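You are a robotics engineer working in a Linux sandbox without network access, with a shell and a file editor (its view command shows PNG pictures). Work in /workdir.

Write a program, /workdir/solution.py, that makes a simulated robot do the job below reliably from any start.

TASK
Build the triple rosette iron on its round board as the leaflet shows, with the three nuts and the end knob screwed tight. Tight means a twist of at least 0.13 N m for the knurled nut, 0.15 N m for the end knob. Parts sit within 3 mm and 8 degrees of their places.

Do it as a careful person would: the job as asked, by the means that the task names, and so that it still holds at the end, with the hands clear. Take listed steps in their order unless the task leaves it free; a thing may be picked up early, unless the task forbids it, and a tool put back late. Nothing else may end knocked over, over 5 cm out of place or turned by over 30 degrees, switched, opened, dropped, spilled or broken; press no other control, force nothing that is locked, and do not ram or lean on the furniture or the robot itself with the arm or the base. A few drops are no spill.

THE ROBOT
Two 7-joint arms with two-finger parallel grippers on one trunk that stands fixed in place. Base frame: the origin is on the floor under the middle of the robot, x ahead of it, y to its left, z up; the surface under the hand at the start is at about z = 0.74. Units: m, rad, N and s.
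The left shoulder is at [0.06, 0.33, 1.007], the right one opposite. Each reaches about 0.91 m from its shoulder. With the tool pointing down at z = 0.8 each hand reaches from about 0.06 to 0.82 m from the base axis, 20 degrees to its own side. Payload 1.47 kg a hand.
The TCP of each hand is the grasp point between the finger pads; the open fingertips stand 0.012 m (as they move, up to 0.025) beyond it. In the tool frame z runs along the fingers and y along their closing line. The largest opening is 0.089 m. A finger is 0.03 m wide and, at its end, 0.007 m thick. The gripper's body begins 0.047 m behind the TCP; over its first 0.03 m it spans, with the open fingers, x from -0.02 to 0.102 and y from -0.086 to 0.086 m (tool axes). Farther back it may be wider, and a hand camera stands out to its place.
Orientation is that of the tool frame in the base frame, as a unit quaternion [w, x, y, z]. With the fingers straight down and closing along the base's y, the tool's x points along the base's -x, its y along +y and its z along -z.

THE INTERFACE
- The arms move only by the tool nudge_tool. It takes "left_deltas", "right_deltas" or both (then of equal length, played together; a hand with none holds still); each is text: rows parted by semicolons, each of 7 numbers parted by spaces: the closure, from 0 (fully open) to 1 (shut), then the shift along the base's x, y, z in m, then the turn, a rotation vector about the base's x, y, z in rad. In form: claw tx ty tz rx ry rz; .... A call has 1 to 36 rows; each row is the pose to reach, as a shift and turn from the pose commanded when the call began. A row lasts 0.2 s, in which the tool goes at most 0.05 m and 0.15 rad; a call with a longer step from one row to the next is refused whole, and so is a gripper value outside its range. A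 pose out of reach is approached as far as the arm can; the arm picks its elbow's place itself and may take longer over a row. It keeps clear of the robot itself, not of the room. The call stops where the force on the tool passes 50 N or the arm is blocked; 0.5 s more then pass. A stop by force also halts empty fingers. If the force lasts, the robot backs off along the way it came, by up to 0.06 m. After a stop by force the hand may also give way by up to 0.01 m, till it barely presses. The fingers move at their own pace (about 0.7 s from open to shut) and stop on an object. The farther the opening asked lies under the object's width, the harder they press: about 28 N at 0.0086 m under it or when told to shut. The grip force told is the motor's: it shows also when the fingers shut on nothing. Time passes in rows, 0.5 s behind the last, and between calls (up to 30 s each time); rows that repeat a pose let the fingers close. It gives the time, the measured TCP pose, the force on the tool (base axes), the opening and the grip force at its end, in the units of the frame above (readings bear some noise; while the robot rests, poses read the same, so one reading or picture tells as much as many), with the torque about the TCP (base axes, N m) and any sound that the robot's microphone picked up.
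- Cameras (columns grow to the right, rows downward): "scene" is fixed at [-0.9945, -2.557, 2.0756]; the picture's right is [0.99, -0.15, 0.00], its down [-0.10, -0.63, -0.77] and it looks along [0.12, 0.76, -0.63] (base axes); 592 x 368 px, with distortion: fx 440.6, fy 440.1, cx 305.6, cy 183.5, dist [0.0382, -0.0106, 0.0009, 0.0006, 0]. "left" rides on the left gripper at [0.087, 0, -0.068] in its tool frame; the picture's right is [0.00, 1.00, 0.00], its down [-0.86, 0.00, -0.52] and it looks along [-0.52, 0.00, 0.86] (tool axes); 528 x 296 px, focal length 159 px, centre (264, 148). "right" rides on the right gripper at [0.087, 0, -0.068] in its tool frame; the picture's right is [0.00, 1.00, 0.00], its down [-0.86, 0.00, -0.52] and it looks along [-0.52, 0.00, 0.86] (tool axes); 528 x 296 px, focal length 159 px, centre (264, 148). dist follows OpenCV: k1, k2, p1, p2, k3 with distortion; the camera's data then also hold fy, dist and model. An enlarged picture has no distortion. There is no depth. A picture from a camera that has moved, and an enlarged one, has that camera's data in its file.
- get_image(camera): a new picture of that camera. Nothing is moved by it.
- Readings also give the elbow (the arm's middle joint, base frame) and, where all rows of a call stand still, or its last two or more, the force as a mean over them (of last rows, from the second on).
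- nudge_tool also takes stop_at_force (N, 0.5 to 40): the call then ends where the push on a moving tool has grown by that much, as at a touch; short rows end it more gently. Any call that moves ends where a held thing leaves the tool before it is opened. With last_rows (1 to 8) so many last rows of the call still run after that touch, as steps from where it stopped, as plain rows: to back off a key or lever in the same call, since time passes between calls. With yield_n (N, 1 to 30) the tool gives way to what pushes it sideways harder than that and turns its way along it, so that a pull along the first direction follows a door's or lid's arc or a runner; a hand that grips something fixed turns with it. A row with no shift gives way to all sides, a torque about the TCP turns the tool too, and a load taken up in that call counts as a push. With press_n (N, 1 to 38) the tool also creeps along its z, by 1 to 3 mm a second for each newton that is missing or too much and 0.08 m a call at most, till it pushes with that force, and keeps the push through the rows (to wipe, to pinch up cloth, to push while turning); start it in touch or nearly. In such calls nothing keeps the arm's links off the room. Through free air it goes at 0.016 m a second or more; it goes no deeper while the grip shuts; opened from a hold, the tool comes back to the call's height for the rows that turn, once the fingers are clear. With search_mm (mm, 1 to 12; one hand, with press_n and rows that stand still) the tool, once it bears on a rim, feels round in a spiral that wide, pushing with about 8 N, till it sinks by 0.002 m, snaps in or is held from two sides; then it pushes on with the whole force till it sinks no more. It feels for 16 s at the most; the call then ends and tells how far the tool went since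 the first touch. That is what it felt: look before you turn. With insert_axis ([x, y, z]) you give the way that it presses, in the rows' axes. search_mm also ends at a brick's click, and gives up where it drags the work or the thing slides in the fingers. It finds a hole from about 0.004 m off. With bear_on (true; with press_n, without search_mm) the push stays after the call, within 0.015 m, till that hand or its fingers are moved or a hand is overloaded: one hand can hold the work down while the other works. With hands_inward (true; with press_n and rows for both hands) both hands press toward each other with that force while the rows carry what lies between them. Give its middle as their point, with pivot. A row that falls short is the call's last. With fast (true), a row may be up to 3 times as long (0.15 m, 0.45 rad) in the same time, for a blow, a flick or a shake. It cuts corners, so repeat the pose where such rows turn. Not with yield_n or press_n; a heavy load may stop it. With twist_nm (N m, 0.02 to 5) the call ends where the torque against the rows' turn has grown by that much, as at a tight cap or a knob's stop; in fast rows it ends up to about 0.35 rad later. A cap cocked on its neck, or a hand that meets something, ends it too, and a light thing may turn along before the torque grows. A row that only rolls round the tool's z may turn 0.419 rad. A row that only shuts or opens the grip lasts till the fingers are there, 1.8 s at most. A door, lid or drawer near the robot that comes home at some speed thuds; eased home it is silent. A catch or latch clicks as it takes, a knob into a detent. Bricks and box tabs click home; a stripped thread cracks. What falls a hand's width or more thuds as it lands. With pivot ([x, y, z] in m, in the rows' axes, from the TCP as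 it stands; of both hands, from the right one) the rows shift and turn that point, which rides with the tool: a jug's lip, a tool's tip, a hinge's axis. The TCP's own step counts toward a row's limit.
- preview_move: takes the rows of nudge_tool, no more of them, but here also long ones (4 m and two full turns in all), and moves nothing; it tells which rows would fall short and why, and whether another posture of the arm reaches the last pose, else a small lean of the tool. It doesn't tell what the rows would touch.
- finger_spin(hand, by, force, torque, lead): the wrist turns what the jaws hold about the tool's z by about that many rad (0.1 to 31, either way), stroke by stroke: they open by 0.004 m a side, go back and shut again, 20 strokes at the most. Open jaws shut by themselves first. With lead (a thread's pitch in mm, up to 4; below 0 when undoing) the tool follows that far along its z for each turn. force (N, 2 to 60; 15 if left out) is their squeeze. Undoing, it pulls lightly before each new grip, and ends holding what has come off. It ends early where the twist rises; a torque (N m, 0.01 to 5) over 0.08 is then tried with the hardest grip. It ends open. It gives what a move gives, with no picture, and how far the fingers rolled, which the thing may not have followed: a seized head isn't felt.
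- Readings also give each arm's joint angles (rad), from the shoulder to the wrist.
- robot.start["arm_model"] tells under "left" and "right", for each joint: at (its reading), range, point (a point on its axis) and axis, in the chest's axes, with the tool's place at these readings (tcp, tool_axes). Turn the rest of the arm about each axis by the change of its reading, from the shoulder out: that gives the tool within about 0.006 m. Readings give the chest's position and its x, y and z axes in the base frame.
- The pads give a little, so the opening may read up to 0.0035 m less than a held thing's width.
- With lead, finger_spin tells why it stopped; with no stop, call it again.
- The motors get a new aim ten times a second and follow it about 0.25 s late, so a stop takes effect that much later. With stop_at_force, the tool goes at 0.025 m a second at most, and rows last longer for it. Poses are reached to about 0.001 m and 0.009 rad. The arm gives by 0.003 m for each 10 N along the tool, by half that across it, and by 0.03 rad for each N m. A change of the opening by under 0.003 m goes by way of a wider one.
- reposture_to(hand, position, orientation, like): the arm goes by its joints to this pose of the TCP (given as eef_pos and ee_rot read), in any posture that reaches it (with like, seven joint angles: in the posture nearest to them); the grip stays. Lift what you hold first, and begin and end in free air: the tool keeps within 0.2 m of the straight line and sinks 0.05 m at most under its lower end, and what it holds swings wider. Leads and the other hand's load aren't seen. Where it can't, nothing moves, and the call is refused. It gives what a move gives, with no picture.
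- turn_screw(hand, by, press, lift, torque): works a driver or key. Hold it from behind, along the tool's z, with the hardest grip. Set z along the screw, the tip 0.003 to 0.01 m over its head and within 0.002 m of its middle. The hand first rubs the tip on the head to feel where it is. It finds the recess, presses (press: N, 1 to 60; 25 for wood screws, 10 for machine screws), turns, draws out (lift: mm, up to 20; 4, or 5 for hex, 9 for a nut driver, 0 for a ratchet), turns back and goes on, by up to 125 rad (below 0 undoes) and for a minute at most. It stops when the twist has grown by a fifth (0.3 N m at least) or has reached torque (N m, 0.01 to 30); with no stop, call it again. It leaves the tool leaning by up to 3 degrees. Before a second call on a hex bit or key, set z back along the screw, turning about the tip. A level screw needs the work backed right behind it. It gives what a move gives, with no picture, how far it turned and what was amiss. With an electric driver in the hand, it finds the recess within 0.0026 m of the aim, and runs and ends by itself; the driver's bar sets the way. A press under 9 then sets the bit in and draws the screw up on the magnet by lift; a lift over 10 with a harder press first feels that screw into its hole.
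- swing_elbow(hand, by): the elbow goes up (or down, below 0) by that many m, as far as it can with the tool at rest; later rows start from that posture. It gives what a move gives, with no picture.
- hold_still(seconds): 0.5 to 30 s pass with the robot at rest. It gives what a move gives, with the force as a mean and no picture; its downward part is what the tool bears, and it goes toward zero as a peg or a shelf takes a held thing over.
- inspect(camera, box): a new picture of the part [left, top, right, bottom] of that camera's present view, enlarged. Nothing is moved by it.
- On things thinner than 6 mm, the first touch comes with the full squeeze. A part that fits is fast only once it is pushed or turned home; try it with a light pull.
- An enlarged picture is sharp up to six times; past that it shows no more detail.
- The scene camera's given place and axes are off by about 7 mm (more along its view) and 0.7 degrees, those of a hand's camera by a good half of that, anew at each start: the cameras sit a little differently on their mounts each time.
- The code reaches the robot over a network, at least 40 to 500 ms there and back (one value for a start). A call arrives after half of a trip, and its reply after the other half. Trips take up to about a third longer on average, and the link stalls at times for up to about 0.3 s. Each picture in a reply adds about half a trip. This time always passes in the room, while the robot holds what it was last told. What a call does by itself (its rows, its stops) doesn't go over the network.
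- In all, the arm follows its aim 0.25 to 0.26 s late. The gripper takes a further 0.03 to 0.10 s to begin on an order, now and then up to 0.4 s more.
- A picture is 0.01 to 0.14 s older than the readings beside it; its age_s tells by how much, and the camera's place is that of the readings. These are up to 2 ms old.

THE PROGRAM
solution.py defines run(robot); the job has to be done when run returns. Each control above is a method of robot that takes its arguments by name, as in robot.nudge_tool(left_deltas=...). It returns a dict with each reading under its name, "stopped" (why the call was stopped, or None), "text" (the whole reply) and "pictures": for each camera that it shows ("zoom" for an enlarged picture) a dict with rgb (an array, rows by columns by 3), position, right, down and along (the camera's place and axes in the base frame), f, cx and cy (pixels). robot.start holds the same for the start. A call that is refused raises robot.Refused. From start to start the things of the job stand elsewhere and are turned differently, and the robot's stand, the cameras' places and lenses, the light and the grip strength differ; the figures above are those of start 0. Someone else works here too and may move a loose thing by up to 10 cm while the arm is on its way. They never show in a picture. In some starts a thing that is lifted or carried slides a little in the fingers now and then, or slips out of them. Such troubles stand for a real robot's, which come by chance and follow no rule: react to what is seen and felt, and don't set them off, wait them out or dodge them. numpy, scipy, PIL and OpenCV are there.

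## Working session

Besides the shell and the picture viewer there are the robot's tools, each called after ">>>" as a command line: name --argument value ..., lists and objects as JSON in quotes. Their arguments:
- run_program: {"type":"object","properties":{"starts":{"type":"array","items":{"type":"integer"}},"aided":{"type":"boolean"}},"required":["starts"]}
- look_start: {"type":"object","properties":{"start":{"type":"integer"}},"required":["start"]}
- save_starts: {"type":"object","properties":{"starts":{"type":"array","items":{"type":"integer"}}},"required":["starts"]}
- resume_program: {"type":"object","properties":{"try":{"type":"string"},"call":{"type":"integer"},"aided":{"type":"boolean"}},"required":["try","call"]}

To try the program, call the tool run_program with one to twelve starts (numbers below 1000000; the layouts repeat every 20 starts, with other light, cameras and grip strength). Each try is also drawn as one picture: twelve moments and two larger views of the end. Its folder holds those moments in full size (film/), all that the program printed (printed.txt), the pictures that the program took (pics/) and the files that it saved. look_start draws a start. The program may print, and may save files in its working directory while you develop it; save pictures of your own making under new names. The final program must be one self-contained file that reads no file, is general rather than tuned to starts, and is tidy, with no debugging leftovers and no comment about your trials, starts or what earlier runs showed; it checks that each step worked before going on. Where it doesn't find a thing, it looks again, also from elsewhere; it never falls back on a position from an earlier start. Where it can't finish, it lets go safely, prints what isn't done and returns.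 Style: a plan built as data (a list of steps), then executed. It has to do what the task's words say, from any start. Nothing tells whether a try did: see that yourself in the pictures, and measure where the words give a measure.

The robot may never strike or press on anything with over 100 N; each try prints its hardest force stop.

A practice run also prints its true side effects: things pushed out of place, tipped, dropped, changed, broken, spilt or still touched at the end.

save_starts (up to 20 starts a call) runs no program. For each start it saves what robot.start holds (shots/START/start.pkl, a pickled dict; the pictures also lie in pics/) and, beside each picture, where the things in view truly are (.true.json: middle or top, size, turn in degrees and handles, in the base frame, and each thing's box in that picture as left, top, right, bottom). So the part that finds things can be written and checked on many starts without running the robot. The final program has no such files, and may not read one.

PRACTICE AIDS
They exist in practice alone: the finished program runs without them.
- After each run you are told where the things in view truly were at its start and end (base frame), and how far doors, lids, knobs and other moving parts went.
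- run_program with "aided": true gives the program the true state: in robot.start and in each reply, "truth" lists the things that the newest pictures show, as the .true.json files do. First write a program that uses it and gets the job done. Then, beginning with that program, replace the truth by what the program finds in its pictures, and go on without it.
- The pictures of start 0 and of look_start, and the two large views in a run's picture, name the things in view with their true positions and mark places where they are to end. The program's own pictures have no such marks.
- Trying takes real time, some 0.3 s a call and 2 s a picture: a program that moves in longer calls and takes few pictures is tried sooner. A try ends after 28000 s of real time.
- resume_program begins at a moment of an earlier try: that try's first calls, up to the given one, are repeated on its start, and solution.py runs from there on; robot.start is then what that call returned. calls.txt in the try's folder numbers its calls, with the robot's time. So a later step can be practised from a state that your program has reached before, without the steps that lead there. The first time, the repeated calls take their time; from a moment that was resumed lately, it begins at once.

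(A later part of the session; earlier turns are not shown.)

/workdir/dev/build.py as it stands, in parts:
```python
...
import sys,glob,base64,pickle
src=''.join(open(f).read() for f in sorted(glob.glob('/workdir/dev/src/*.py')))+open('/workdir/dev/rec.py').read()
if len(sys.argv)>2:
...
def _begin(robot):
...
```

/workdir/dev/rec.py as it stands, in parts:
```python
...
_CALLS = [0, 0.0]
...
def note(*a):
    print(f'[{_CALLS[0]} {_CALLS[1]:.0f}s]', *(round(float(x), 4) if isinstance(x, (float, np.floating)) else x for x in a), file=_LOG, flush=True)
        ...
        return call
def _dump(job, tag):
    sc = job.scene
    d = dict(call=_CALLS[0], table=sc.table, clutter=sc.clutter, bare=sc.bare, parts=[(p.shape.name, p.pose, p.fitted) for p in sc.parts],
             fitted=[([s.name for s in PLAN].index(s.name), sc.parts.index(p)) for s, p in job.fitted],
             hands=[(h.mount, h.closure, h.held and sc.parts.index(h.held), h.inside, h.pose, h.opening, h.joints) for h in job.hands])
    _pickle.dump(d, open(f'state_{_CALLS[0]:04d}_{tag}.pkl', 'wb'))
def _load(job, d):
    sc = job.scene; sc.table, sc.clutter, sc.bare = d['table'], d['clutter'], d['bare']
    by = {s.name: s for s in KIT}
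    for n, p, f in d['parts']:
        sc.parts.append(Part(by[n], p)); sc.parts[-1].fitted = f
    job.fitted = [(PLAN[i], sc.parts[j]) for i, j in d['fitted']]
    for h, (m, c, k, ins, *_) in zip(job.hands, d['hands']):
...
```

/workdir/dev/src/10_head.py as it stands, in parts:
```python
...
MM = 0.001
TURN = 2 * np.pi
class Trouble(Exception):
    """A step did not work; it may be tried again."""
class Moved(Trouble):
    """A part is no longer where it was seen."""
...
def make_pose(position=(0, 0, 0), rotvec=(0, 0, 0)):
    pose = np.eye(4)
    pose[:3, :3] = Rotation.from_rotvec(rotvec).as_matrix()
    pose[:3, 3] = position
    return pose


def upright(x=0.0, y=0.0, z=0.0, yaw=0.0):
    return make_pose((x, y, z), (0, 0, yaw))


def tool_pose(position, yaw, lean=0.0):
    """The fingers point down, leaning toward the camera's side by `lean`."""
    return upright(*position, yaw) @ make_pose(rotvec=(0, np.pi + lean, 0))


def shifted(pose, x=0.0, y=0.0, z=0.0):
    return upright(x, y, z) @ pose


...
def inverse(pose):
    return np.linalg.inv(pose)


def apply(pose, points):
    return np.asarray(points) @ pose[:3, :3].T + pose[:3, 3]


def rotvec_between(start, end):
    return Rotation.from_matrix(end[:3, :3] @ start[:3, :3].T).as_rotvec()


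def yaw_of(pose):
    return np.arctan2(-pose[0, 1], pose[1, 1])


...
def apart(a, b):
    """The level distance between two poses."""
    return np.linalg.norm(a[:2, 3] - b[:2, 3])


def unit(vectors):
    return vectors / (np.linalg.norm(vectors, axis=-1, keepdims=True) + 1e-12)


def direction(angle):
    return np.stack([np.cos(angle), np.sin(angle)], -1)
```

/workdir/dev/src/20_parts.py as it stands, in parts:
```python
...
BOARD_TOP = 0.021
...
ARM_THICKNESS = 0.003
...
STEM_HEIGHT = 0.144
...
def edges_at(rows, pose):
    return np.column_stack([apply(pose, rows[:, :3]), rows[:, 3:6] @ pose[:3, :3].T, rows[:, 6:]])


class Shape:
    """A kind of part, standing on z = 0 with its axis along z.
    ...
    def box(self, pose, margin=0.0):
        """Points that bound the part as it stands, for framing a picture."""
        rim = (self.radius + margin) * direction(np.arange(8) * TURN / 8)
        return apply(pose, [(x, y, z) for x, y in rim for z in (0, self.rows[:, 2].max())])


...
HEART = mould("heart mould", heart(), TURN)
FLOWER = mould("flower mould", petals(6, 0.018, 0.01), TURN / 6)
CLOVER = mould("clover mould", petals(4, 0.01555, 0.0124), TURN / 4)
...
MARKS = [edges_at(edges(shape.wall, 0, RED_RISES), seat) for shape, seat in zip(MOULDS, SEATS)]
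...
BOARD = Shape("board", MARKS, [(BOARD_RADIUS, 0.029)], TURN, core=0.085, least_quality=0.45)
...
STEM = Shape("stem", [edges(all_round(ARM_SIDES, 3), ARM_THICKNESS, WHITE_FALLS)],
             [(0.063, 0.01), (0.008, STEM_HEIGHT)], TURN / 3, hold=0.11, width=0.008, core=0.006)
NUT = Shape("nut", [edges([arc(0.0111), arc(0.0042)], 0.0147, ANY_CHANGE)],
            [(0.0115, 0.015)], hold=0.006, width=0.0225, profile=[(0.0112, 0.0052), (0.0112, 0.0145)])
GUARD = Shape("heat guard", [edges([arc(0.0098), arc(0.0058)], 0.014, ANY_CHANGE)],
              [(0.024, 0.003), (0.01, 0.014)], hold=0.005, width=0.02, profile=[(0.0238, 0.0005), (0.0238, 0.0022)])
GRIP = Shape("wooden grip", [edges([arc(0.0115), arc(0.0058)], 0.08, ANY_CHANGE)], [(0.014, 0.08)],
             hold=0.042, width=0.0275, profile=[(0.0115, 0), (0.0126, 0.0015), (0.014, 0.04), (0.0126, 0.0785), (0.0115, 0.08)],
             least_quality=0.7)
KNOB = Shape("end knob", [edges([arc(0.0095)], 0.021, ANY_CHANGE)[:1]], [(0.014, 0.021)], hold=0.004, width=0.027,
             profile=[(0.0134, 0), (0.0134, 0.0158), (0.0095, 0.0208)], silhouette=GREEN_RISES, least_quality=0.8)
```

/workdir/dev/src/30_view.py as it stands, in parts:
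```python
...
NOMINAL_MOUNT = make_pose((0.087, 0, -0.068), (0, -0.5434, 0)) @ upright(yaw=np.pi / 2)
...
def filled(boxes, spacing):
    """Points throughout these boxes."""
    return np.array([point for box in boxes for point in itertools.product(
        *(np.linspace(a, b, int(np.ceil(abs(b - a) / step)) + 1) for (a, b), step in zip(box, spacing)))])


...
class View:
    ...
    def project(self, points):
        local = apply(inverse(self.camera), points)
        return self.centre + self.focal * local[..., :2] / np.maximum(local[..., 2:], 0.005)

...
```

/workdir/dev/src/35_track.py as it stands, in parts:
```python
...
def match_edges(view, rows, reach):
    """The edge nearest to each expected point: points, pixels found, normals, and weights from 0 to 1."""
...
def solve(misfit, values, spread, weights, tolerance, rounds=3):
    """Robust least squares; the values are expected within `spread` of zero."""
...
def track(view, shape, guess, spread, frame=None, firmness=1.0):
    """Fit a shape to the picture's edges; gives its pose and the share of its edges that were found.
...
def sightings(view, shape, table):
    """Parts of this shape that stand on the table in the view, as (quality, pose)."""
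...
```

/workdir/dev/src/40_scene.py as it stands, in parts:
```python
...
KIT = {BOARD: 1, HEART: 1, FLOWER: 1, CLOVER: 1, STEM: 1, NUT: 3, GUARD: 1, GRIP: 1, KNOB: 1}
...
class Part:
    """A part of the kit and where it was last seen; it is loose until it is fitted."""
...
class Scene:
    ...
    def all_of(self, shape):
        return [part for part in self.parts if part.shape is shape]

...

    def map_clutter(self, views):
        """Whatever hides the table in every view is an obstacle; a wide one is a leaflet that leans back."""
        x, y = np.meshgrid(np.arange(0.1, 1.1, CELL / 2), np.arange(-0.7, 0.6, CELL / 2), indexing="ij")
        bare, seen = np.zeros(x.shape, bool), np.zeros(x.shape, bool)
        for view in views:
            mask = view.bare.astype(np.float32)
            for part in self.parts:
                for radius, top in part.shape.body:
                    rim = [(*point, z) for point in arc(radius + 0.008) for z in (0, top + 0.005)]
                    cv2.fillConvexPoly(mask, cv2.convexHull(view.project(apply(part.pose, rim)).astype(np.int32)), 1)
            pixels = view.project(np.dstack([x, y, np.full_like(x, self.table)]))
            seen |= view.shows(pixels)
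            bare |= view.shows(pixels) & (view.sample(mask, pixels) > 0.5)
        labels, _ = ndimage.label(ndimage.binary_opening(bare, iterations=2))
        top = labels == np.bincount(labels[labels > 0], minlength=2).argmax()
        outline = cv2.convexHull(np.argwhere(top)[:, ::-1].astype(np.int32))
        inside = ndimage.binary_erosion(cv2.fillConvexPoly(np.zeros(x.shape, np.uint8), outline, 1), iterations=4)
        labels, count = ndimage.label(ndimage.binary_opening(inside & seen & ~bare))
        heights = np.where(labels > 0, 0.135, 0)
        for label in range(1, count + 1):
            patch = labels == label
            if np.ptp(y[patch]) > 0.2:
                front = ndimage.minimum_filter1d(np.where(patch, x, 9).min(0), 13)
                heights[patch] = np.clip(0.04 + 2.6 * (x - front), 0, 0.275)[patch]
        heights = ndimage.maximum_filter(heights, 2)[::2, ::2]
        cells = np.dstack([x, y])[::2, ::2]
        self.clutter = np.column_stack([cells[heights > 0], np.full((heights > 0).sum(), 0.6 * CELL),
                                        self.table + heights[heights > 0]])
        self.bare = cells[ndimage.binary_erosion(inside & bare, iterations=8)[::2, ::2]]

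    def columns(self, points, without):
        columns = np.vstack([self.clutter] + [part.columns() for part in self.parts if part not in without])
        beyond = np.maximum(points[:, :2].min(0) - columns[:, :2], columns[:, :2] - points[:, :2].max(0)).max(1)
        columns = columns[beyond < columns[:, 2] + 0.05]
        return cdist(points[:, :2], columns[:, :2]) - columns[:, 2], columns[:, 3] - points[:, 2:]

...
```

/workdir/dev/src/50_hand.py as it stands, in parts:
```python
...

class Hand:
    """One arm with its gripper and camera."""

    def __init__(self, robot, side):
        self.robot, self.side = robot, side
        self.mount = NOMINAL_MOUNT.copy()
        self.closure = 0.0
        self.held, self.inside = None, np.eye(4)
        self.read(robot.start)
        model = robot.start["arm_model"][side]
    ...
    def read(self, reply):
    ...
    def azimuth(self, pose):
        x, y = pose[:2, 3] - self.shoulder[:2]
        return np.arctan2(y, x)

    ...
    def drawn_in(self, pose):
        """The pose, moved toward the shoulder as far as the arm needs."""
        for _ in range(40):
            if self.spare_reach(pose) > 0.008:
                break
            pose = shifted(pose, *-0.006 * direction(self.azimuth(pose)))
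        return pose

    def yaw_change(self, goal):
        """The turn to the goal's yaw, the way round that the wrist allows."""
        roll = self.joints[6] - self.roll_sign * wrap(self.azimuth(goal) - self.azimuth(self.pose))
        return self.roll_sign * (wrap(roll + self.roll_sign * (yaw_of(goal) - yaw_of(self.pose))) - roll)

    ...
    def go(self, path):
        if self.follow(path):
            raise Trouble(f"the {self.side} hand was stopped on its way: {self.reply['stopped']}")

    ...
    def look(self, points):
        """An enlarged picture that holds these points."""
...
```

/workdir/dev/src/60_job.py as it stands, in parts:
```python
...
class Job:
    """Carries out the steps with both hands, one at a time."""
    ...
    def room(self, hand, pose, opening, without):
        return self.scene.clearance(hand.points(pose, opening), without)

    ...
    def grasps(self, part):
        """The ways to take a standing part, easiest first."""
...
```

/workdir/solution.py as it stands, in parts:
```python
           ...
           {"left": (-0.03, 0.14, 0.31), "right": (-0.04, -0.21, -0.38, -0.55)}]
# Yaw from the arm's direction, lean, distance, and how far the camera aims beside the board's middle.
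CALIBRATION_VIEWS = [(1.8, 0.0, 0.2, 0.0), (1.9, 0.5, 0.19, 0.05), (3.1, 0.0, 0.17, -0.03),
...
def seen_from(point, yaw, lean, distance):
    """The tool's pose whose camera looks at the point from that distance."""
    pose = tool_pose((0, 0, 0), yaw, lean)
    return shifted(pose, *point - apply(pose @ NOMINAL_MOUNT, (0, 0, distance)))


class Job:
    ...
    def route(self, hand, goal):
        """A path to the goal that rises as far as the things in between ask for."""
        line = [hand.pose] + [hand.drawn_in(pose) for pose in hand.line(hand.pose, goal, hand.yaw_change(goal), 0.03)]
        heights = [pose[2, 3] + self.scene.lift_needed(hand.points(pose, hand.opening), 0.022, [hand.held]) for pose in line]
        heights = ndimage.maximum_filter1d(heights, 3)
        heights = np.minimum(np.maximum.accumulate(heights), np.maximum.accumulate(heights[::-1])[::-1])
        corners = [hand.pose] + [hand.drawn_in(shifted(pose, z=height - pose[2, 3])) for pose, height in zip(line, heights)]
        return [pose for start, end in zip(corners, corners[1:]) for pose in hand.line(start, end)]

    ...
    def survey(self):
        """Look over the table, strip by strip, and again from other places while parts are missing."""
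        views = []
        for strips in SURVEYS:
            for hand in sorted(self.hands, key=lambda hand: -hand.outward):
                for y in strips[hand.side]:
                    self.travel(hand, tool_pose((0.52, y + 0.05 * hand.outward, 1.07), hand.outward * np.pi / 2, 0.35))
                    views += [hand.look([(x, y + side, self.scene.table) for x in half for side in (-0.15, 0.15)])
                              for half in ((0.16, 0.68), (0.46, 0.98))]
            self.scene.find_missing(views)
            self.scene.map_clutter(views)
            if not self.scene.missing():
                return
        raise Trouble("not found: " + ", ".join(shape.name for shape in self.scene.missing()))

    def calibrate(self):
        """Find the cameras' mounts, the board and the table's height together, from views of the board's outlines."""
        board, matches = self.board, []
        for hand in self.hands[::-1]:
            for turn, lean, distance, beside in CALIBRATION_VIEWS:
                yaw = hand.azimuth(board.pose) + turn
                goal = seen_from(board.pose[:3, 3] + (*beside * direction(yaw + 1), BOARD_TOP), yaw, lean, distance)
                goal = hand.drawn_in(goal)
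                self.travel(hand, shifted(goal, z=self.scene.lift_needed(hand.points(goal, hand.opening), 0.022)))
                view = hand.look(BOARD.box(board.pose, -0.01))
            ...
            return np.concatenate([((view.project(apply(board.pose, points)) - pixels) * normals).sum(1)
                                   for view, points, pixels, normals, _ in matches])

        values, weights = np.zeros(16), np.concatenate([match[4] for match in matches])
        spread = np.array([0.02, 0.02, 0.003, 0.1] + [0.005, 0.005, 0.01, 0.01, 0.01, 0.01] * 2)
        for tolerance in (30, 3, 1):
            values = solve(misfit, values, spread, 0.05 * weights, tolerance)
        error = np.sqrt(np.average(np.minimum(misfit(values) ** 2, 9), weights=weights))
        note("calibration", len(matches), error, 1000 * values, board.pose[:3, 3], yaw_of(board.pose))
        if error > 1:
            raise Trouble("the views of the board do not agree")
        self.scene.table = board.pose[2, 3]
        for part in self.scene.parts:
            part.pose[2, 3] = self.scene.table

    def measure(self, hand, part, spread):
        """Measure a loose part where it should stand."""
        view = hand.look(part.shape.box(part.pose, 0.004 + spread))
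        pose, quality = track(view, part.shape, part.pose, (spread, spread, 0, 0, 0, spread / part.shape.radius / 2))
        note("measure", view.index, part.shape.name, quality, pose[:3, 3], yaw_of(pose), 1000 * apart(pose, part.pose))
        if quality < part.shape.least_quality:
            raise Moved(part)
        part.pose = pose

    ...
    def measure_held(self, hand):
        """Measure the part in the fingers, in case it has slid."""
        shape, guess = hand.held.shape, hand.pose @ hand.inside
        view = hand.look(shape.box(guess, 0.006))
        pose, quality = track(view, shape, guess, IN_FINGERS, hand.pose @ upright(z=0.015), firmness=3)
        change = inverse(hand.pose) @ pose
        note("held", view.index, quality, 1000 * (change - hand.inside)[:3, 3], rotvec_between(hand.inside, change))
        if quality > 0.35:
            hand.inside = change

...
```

```bash
cd /workdir/runs/021_start4; cat log.txt; ls; cd ../../dev; cat > t2.py <<'E'
from util import *
import pickle,types
d=pickle.load(open(sorted(glob.glob('../runs/021_start4/state_*step8.pkl'))[0],'rb'))
st=pickle.load(open('../runs/021_start4/start_small.pkl','rb'))
job=Job(types.SimpleNamespace(start=st))
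sc=job.scene; sc.table, sc.clutter, sc.bare = d['table'], d['clutter'], d['bare']
by = {s.name: s for s in KIT}
for n, p, f in d['parts']:
    sc.parts.append(Part(by[n], p)); sc.parts[-1].fitted = f
part=sc.all_of(KNOB)[0]
for strain,g,pose in job.grasps(part):
    print(g.hand.side,round(g.yaw,2),g.lean,round(strain,2),round(job.room(g.hand,pose,KNOB.width+0.02,[part]),4))
import matplotlib; matplotlib.use('Agg'); import matplotlib.pyplot as plt
plt.figure(figsize=(9,7)); plt.scatter(-sc.clutter[:,1],sc.clutter[:,0],c=sc.clutter[:,3],s=14); 
for p in sc.parts: plt.plot(-p.pose[1,3],p.pose[0,3],'r+'); plt.text(-p.pose[1,3],p.pose[0,3],p.shape.name)
plt.plot(-sc.bare[:,1],sc.bare[:,0],'g.',ms=1); plt.axis('equal'); plt.savefig('t.png')
E
python t2.py | awk '$5>-0.004'
```

```text
[138 0s] grasp slide the heat guard down the rod ('right', np.float64(2.0943951023931953), 0.55)
[142 250s] measure 0 heat guard 1.0 [ 0.4139 -0.3503  0.7402] -0.0 7.0552
[144 252s] measure 1 heat guard 0.993 [ 0.4139 -0.3503  0.7402] -0.0 0.0459
[148 260s] grip 0.0192 20.7 [-0.315  -0.0013  0.5908]
[149 260s] measure 2 heat guard 0.9398 [ 0.4136 -0.3501  0.7402] -0.0 0.4481
[151 266s] board 3 0.6009 [0.5461 0.1036 0.7402] -0.1407 [ 0.4278 -0.0567]
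[152 266s] held 4 0.8901 [ 0.1425 -0.033  -0.2606] [ 0.     -0.0069 -0.    ]
[158 281s] insert False [1.0943 1.2248 0.4278] [-0.9  -0.42  3.84]
[159 283s] grasp slide the wooden grip down the rod ('right', np.float64(3.926990816987241), 0.0)
[162 288s] measure 5 wooden grip 0.9905 [ 0.3918 -0.0381  0.7402] -0.0 6.1542
[164 290s] measure 6 wooden grip 0.976 [ 0.3919 -0.0379  0.7402] -0.0 0.255
[167 298s] grip 0.0272 27.3 [-0.021  -0.5451 -0.558 ]
[168 298s] measure 7 wooden grip 1.0 [ 0.392  -0.0383  0.7402] -0.0 0.3997
[170 302s] board 8 0.6974 [0.5464 0.1043 0.7402] -0.1404 [0.2593 0.7099]
[171 302s] held 9 0.9917 [ 0.0219  0.0521 -0.2494] [-0.0013 -0.0038 -0.    ]
[174 312s] insert False [0.0828 0.9725 0.2608] [-0.22 -1.15  4.93]
[175 315s] grasp screw the end knob on the rod None
calls.txt
film
film.png
log.txt
pics
printed.txt
solution.py
start_small.pkl
state_0159_step7.pkl
state_0175_step8.pkl
texts.txt
views.pkl
right 3.14 0.0 0.11 -0.0029
right 3.4 0.0 0.15 -0.0032
right 2.62 0.0 0.64 -0.0038
right 3.93 0.0 0.67 -0.0028
right 2.36 0.0 0.9 -0.0019
right 4.19 0.0 0.94 -0.0019
right 4.45 0.0 1.2 -0.0024
right 4.71 0.0 1.46 -0.0021
right 1.57 0.0 1.68 -0.0038
right 3.14 0.3 1.91 0.0005
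right 1.31 0.0 1.94 0.001
right 3.4 0.3 1.95 -0.0021
right 5.24 0.0 1.98 -0.0012
right 2.88 0.3 2.18 0.0109
right 1.05 0.0 2.21 -0.0019
right 5.5 0.0 2.24 -0.0033
right 2.62 0.3 2.44 0.0022
left 2.62 0.3 3.16 0.0022
right 3.14 0.55 3.41 0.0097
right 3.4 0.55 3.45 0.0026
left 2.88 0.3 3.64 0.0109
right 2.88 0.55 3.68 0.0164
right 3.67 0.55 3.72 -0.0029
right 1.31 0.3 3.75 -0.0018
left 1.31 0.3 3.95 -0.0018
right 2.62 0.55 3.95 0.0084
right 1.05 0.3 4.01 0.0103
left 3.14 0.3 4.2 0.0005
left 2.09 0.55 4.2 0.0071
right 2.36 0.55 4.21 0.0071
left 2.36 0.55 4.32 0.0071
left 1.83 0.55 4.47 0.0071
right 2.09 0.55 4.48 0.0071
left 2.62 0.55 4.59 0.0084
left 1.57 0.55 4.73 0.0071
right 1.83 0.55 4.74 0.0071
left 2.88 0.55 4.86 0.0164
left 1.31 0.55 4.99 0.0071
right 1.57 0.55 5.0 0.0071
left 3.14 0.55 5.18 0.0097
right 1.31 0.55 5.26 0.0071
right 1.05 0.55 5.52 0.0107
left 1.05 0.55 5.68 0.0107
left 3.4 0.55 6.1 0.0026Traceback (most recent call last):
  File "/workdir/dev/t2.py", line 13, in <module>
    import matplotlib; matplotlib.use('Agg'); import matplotlib.pyplot as plt
    ^^^^^^^^^^^^^^^^^
ModuleNotFoundError: No module named 'matplotlib'
```

```bash
cd /workdir/dev; cp -r src src_bak1; python - <<'E'
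p='src/40_scene.py'; s=open(p).read()
a=s.index("KIT = {"); b=s.index("    def map_clutter")
s=s[:a]+'''KIT = [BOARD, HEART, FLOWER, CLOVER, STEM, NUT, NUT, NUT, GUARD, GRIP, KNOB]
CELL = 0.01


class Part:
    """A part of the kit: its pose where it was last seen, if it is known, and its seat once it is on the board."""

    def __init__(self, shape):
        self.shape, self.pose, self.seat = shape, None, None

    def columns(self):
        x, y, z = self.pose[:3, 3]
        if self.shape is STEM:
            tips = apply(self.pose, [(*reach * direction(k * TURN / 3), 0) for k in range(3) for reach in (0.02, 0.037, 0.054)])
            return [(*tip[:2], 0.01, z + ARM_THICKNESS) for tip in tips] + [(x, y, 0.006, z + STEM_HEIGHT)]
        return [(x, y, radius, z + top) for radius, top in self.shape.body]


class Scene:
    """The kit's parts, and all else on the table as upright columns (x, y, radius, top)."""

    def __init__(self, table):
        self.table, self.parts = table, [Part(shape) for shape in KIT]
        self.board = self.parts[0]
        self.clutter, self.bare = np.zeros((0, 4)), np.zeros((0, 2))

    def known(self):
        return [part for part in self.parts if part.pose is not None]

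    def missing(self):
        return [part for part in self.parts if part.pose is None]

    def fitted(self):
        return [part for part in self.parts if part.seat is not None]

    def set_board(self, pose):
        self.board.pose = pose
        for part in self.fitted():
            part.pose = pose @ part.seat

    def find_missing(self, views):
        """Give the missing parts their best sightings, where no other part stands."""
        found = [(quality, shape, pose) for shape in dict.fromkeys(part.shape for part in self.missing())
                 for view in views for quality, pose in sightings(view, shape, self.table)]
        for quality, shape, pose in sorted(found, key=lambda item: -item[0]):
            wanted = [part for part in self.missing() if part.shape is shape]
            free = all(apart(pose, part.pose) > 0.75 * max(shape.radius, part.shape.radius) for part in self.known())
            if wanted and free and quality > shape.least_quality:
                wanted[0].pose = pose

'''+s[b:]
s=s.replace("            for part in self.parts:\n                for radius","            for part in self.known():\n                for radius")
s=s.replace("[part.columns() for part in self.parts if part not in without]","[part.columns() for part in self.known() if part not in without]")
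open(p,'w').write(s)
E
cat > src/60_job.py <<'E'

# ------------------------------------------------------------------ getting about and finding things

SURVEYS = [{"left": (0.05, 0.22, 0.39), "right": (-0.12, -0.29, -0.46)},
           {"left": (-0.03, 0.14, 0.31), "right": (-0.04, -0.21, -0.38, -0.55)}]
# Yaw from the arm's direction, lean, distance, and how far the camera aims beside the board's middle.
CALIBRATION_VIEWS = [(1.8, 0.0, 0.2, 0.0), (1.9, 0.5, 0.19, 0.05), (3.1, 0.0, 0.17, -0.03),
                     (3.2, 0.5, 0.3, 0.0), (4.4, 0.4, 0.2, -0.06), (4.5, 0.0, 0.25, 0.06)]
IN_FINGERS = np.array([3 * MM, 0.5 * MM, 3 * MM, 0.01, 0.06, 0.02])
MARGIN = 0.022


def seen_from(point, yaw, lean, distance):
    """The tool's pose whose camera looks at the point from that distance."""
    pose = tool_pose((0, 0, 0), yaw, lean)
    return shifted(pose, *point - apply(pose @ NOMINAL_MOUNT, (0, 0, distance)))


class Bench:
    """The two hands and what they know of the table. One hand works while the other is parked."""

    def __init__(self, robot):
        self.hands = [Hand(robot, side) for side in ("left", "right")]
        self.scene = Scene(table=0.74)
        self.board = self.scene.board

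    def lift_needed(self, hand, pose):
        return self.scene.lift_needed(hand.points(pose, hand.opening), MARGIN, [hand.held])

    def cleared(self, hand, pose):
        """The pose, raised clear of all things and drawn within reach."""
        for _ in range(2):
            pose = hand.drawn_in(shifted(pose, z=self.lift_needed(hand, pose)))
        return pose

    def route(self, hand, goal):
        """A path to the goal that rises as far as the things in between ask for."""
        line = [hand.pose] + hand.line(hand.pose, goal, hand.yaw_change(goal), 0.03)
        heights = ndimage.maximum_filter1d([self.cleared(hand, pose)[2, 3] for pose in line], 3)
        heights = np.minimum(np.maximum.accumulate(heights), np.maximum.accumulate(heights[::-1])[::-1])
        corners = [hand.pose] + [shifted(pose, z=height - pose[2, 3]) for pose, height in zip(line, heights)] + [goal]
        path = [hand.drawn_in(pose) for start, end in zip(corners, corners[1:]) for pose in hand.line(start, end, step=0.025)]
        return thinned([hand.pose] + path)

    def park(self, hand):
        parked = tool_pose((0.28, 0.48 * hand.outward, 1.1), hand.outward * np.pi / 2)
        if apart(hand.pose, parked) > 0.05:
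            hand.go(self.route(hand, parked))

    def travel(self, hand, goal):
        for other in self.hands:
            if other is not hand:
                self.park(other)
        hand.go(self.route(hand, goal))

    def rise(self, hand, height):
        """Go straight up to this height over the table."""
        goal = shifted(hand.pose, z=max(0, self.scene.table + height - hand.pose[2, 3]))
        hand.go([hand.drawn_in(pose) for pose in hand.line(hand.pose, goal, step=0.025)])

    def survey(self):
        """Look over the table, strip by strip, and again from other places while parts are missing."""
        views = []
        for strips in SURVEYS:
            for hand in self.hands:
                for y in strips[hand.side]:
                    self.travel(hand, tool_pose((0.52, y + 0.05 * hand.outward, 1.07), hand.outward * np.pi / 2, 0.35))
                    views += [hand.look([(x, y + side, self.scene.table) for x in half for side in (-0.15, 0.15)])
                              for half in ((0.16, 0.68), (0.46, 0.98))]
            self.scene.find_missing(views)
            self.scene.map_clutter(views)
            if not self.scene.missing():
                return
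        raise Trouble("not found: " + ", ".join(part.shape.name for part in self.scene.missing()))

    def find_again(self, part):
        """Look for a part around the place where it was, from three sides, and then all over the table."""
        centre = np.array([*part.pose[:2, 3], self.scene.table])
        around = centre + filled([[(-0.11, 0.11), (-0.11, 0.11), (0, 0)]], (1, 1, 1)) * (1 + part.shape.radius / 0.11)
        hand = min(self.hands, key=lambda hand: apart(hand.pose, part.pose))
        part.pose = None
        self.rise(hand, 0.22)
        for turn in (3.1, 2.0, 4.2):
            yaw = hand.azimuth(upright(*centre)) + turn
            self.travel(hand, self.cleared(hand, seen_from(centre, yaw, 0.35, 0.34)))
            self.scene.find_missing([hand.look(around)])
            if part.pose is not None:
                note("found again", part.shape.name, part.pose[:3, 3], yaw_of(part.pose))
                return
        self.survey()

    def calibrate(self):
        """Find the cameras' mounts, the board and the table's height together, from views of the board's outlines."""
        board, matches = self.board, []
        for hand in self.hands[::-1]:
            for turn, lean, distance, beside in CALIBRATION_VIEWS:
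                yaw = hand.azimuth(board.pose) + turn
                aim = board.pose[:3, 3] + (*beside * direction(yaw + 1), BOARD_TOP)
                self.travel(hand, self.cleared(hand, seen_from(aim, yaw, lean, distance)))
                view = hand.look(BOARD.box(board.pose, -0.01))
                pose, quality = track(view, BOARD, board.pose, (0.012, 0.012, 0.012, 0.01, 0.01, 0.06))
                note("calibration view", view.index, quality)
                if quality > 0.6:
                    points, pixels, normals, weights = match_edges(view, edges_at(BOARD.rows, pose), 1.5)
                    matches.append((view, apply(inverse(pose), points), pixels, normals, weights))
        if any(sum(match[0].hand is hand for match in matches) < 4 for hand in self.hands):
            raise Moved(board)
        start = board.pose

        def misfit(values):
            for hand, change in zip(self.hands, values[4:].reshape(2, 6)):
                hand.mount = NOMINAL_MOUNT @ make_pose(change[:3], change[3:])
            board.pose = start @ upright(*values[:4])
            return np.concatenate([((view.project(apply(board.pose, points)) - pixels) * normals).sum(1)
                                   for view, points, pixels, normals, _ in matches])

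        values, weights = np.zeros(16), np.concatenate([match[4] for match in matches])
        spread = np.array([0.02, 0.02, 0.003, 0.1] + [0.005, 0.005, 0.01, 0.01, 0.01, 0.01] * 2)
        for tolerance in (30, 3, 1):
            values = solve(misfit, values, spread, 0.05 * weights, tolerance)
        error = np.sqrt(np.average(np.minimum(misfit(values) ** 2, 9), weights=weights))
        note("calibration", len(matches), error, 1000 * values, board.pose[:3, 3], yaw_of(board.pose))
        if error > 1:
            misfit(np.zeros(16))
            raise Moved(board)
        self.scene.table = board.pose[2, 3]
        for part in self.scene.parts:
            part.pose[2, 3] = self.scene.table

    def measure(self, hand, part, spread):
        """Measure a loose part where it should stand."""
        view = hand.look(part.shape.box(part.pose, 0.004 + spread))
        pose, quality = track(view, part.shape, part.pose, (spread, spread, 0, 0, 0, spread / part.shape.radius / 2))
        note("measure", view.index, part.shape.name, quality, pose[:3, 3], yaw_of(pose), 1000 * apart(pose, part.pose))
        if quality < 0.85 * part.shape.least_quality:
            raise Moved(part)
        part.pose = pose

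    def measure_board(self, hand):
        """Measure the board by its free outlines and by the moulds and the stem on it."""
        rows = [edges_at(part.shape.rows, part.seat) for part in self.scene.fitted() if part.shape.period]
        shape = Shape("board", rows + MARKS[len(rows):], BOARD.body, TURN)
        view = hand.look(shape.box(self.board.pose, -0.005))
        pose, quality = track(view, shape, self.board.pose, (3 * MM, 3 * MM, 0, 0, 0, 0.04))
        note("board", view.index, quality, pose[:3, 3], yaw_of(pose), 1000 * (pose - self.board.pose)[:2, 3])
        if quality < 0.3:
            raise Moved(self.board)
        self.scene.set_board(pose)

    def measure_held(self, hand):
        """Measure the part in the fingers, in case it has slid."""
        shape, guess = hand.held.shape, hand.pose @ hand.inside
        view = hand.look(shape.box(guess, 0.006))
        pose, quality = track(view, shape, guess, IN_FINGERS, hand.pose @ upright(z=0.015), firmness=3)
        change = inverse(hand.pose) @ pose
        note("held", view.index, quality, 1000 * (change - hand.inside)[:3, 3], rotvec_between(hand.inside, change))
        if quality > 0.35:
            hand.inside = change
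E
python - <<'E'
p='/workdir/dev/src/50_hand.py'; s=open(p).read()
s=s.replace('''class Hand:
''','''def thinned(path):
    """The path after its first pose, without the poses that a row can pass over."""
    kept = path[:1]
    for pose, following in zip(path[1:], path[2:]):
        ahead, aside = following[:3, 3] - kept[-1][:3, 3], pose[:3, 3] - kept[-1][:3, 3]
        straight = np.linalg.norm(np.cross(unit(ahead), aside)) < 2 * MM
        if not straight or np.linalg.norm(ahead) > 0.042 or np.linalg.norm(rotvec_between(kept[-1], following)) > 0.14:
            kept.append(pose)
    return kept[1:] + path[-1:]


class Hand:
''',1)
open(p,'w').write(s)
p='/workdir/dev/rec.py'; s=open(p).read()
a=s.index("def _dump")
s=s[:a]+'''def _dump(job, tag):
    sc = job.scene
    d = dict(call=_CALLS[0], table=sc.table, clutter=sc.clutter, bare=sc.bare, parts=[(p.shape.name, p.pose, p.seat) for p in sc.parts],
             hands=[(h.mount, h.closure, h.held and sc.parts.index(h.held), h.inside, h.pose, h.opening, h.joints) for h in job.hands])
    _pickle.dump(d, open(f'state_{_CALLS[0]:04d}_{tag}.pkl', 'wb'))
def _load(job, d):
    sc = job.scene; sc.table, sc.clutter, sc.bare = d['table'], d['clutter'], d['bare']
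    for part, (n, p, f) in zip(sc.parts, d['parts']): part.pose, part.seat = p, f
    for h, (m, c, k, ins, *_) in zip(job.hands, d['hands']):
        h.mount, h.closure, h.held, h.inside = m, c, (None if k is None else sc.parts[k]), ins
    _CALLS[0] = d['call']
'''
open(p,'w').write(s)
E
cat > m1.py <<'E'

Job = Bench
def run(robot):
    robot, job = _begin(robot)
    for h in job.hands: job.rise(h, 0.34)
    try:
        job.survey()
    except Trouble as t: note(t)
    _dump(job, 'survey')
    job.calibrate(); _dump(job, 'cal')
E
python build.py m1.py; grep -n "stroke_span" src/*.py
```

```text
src/55_strokes.py:9:        self.span, self.opening = stroke_span(shape), shape.width + 0.009
```

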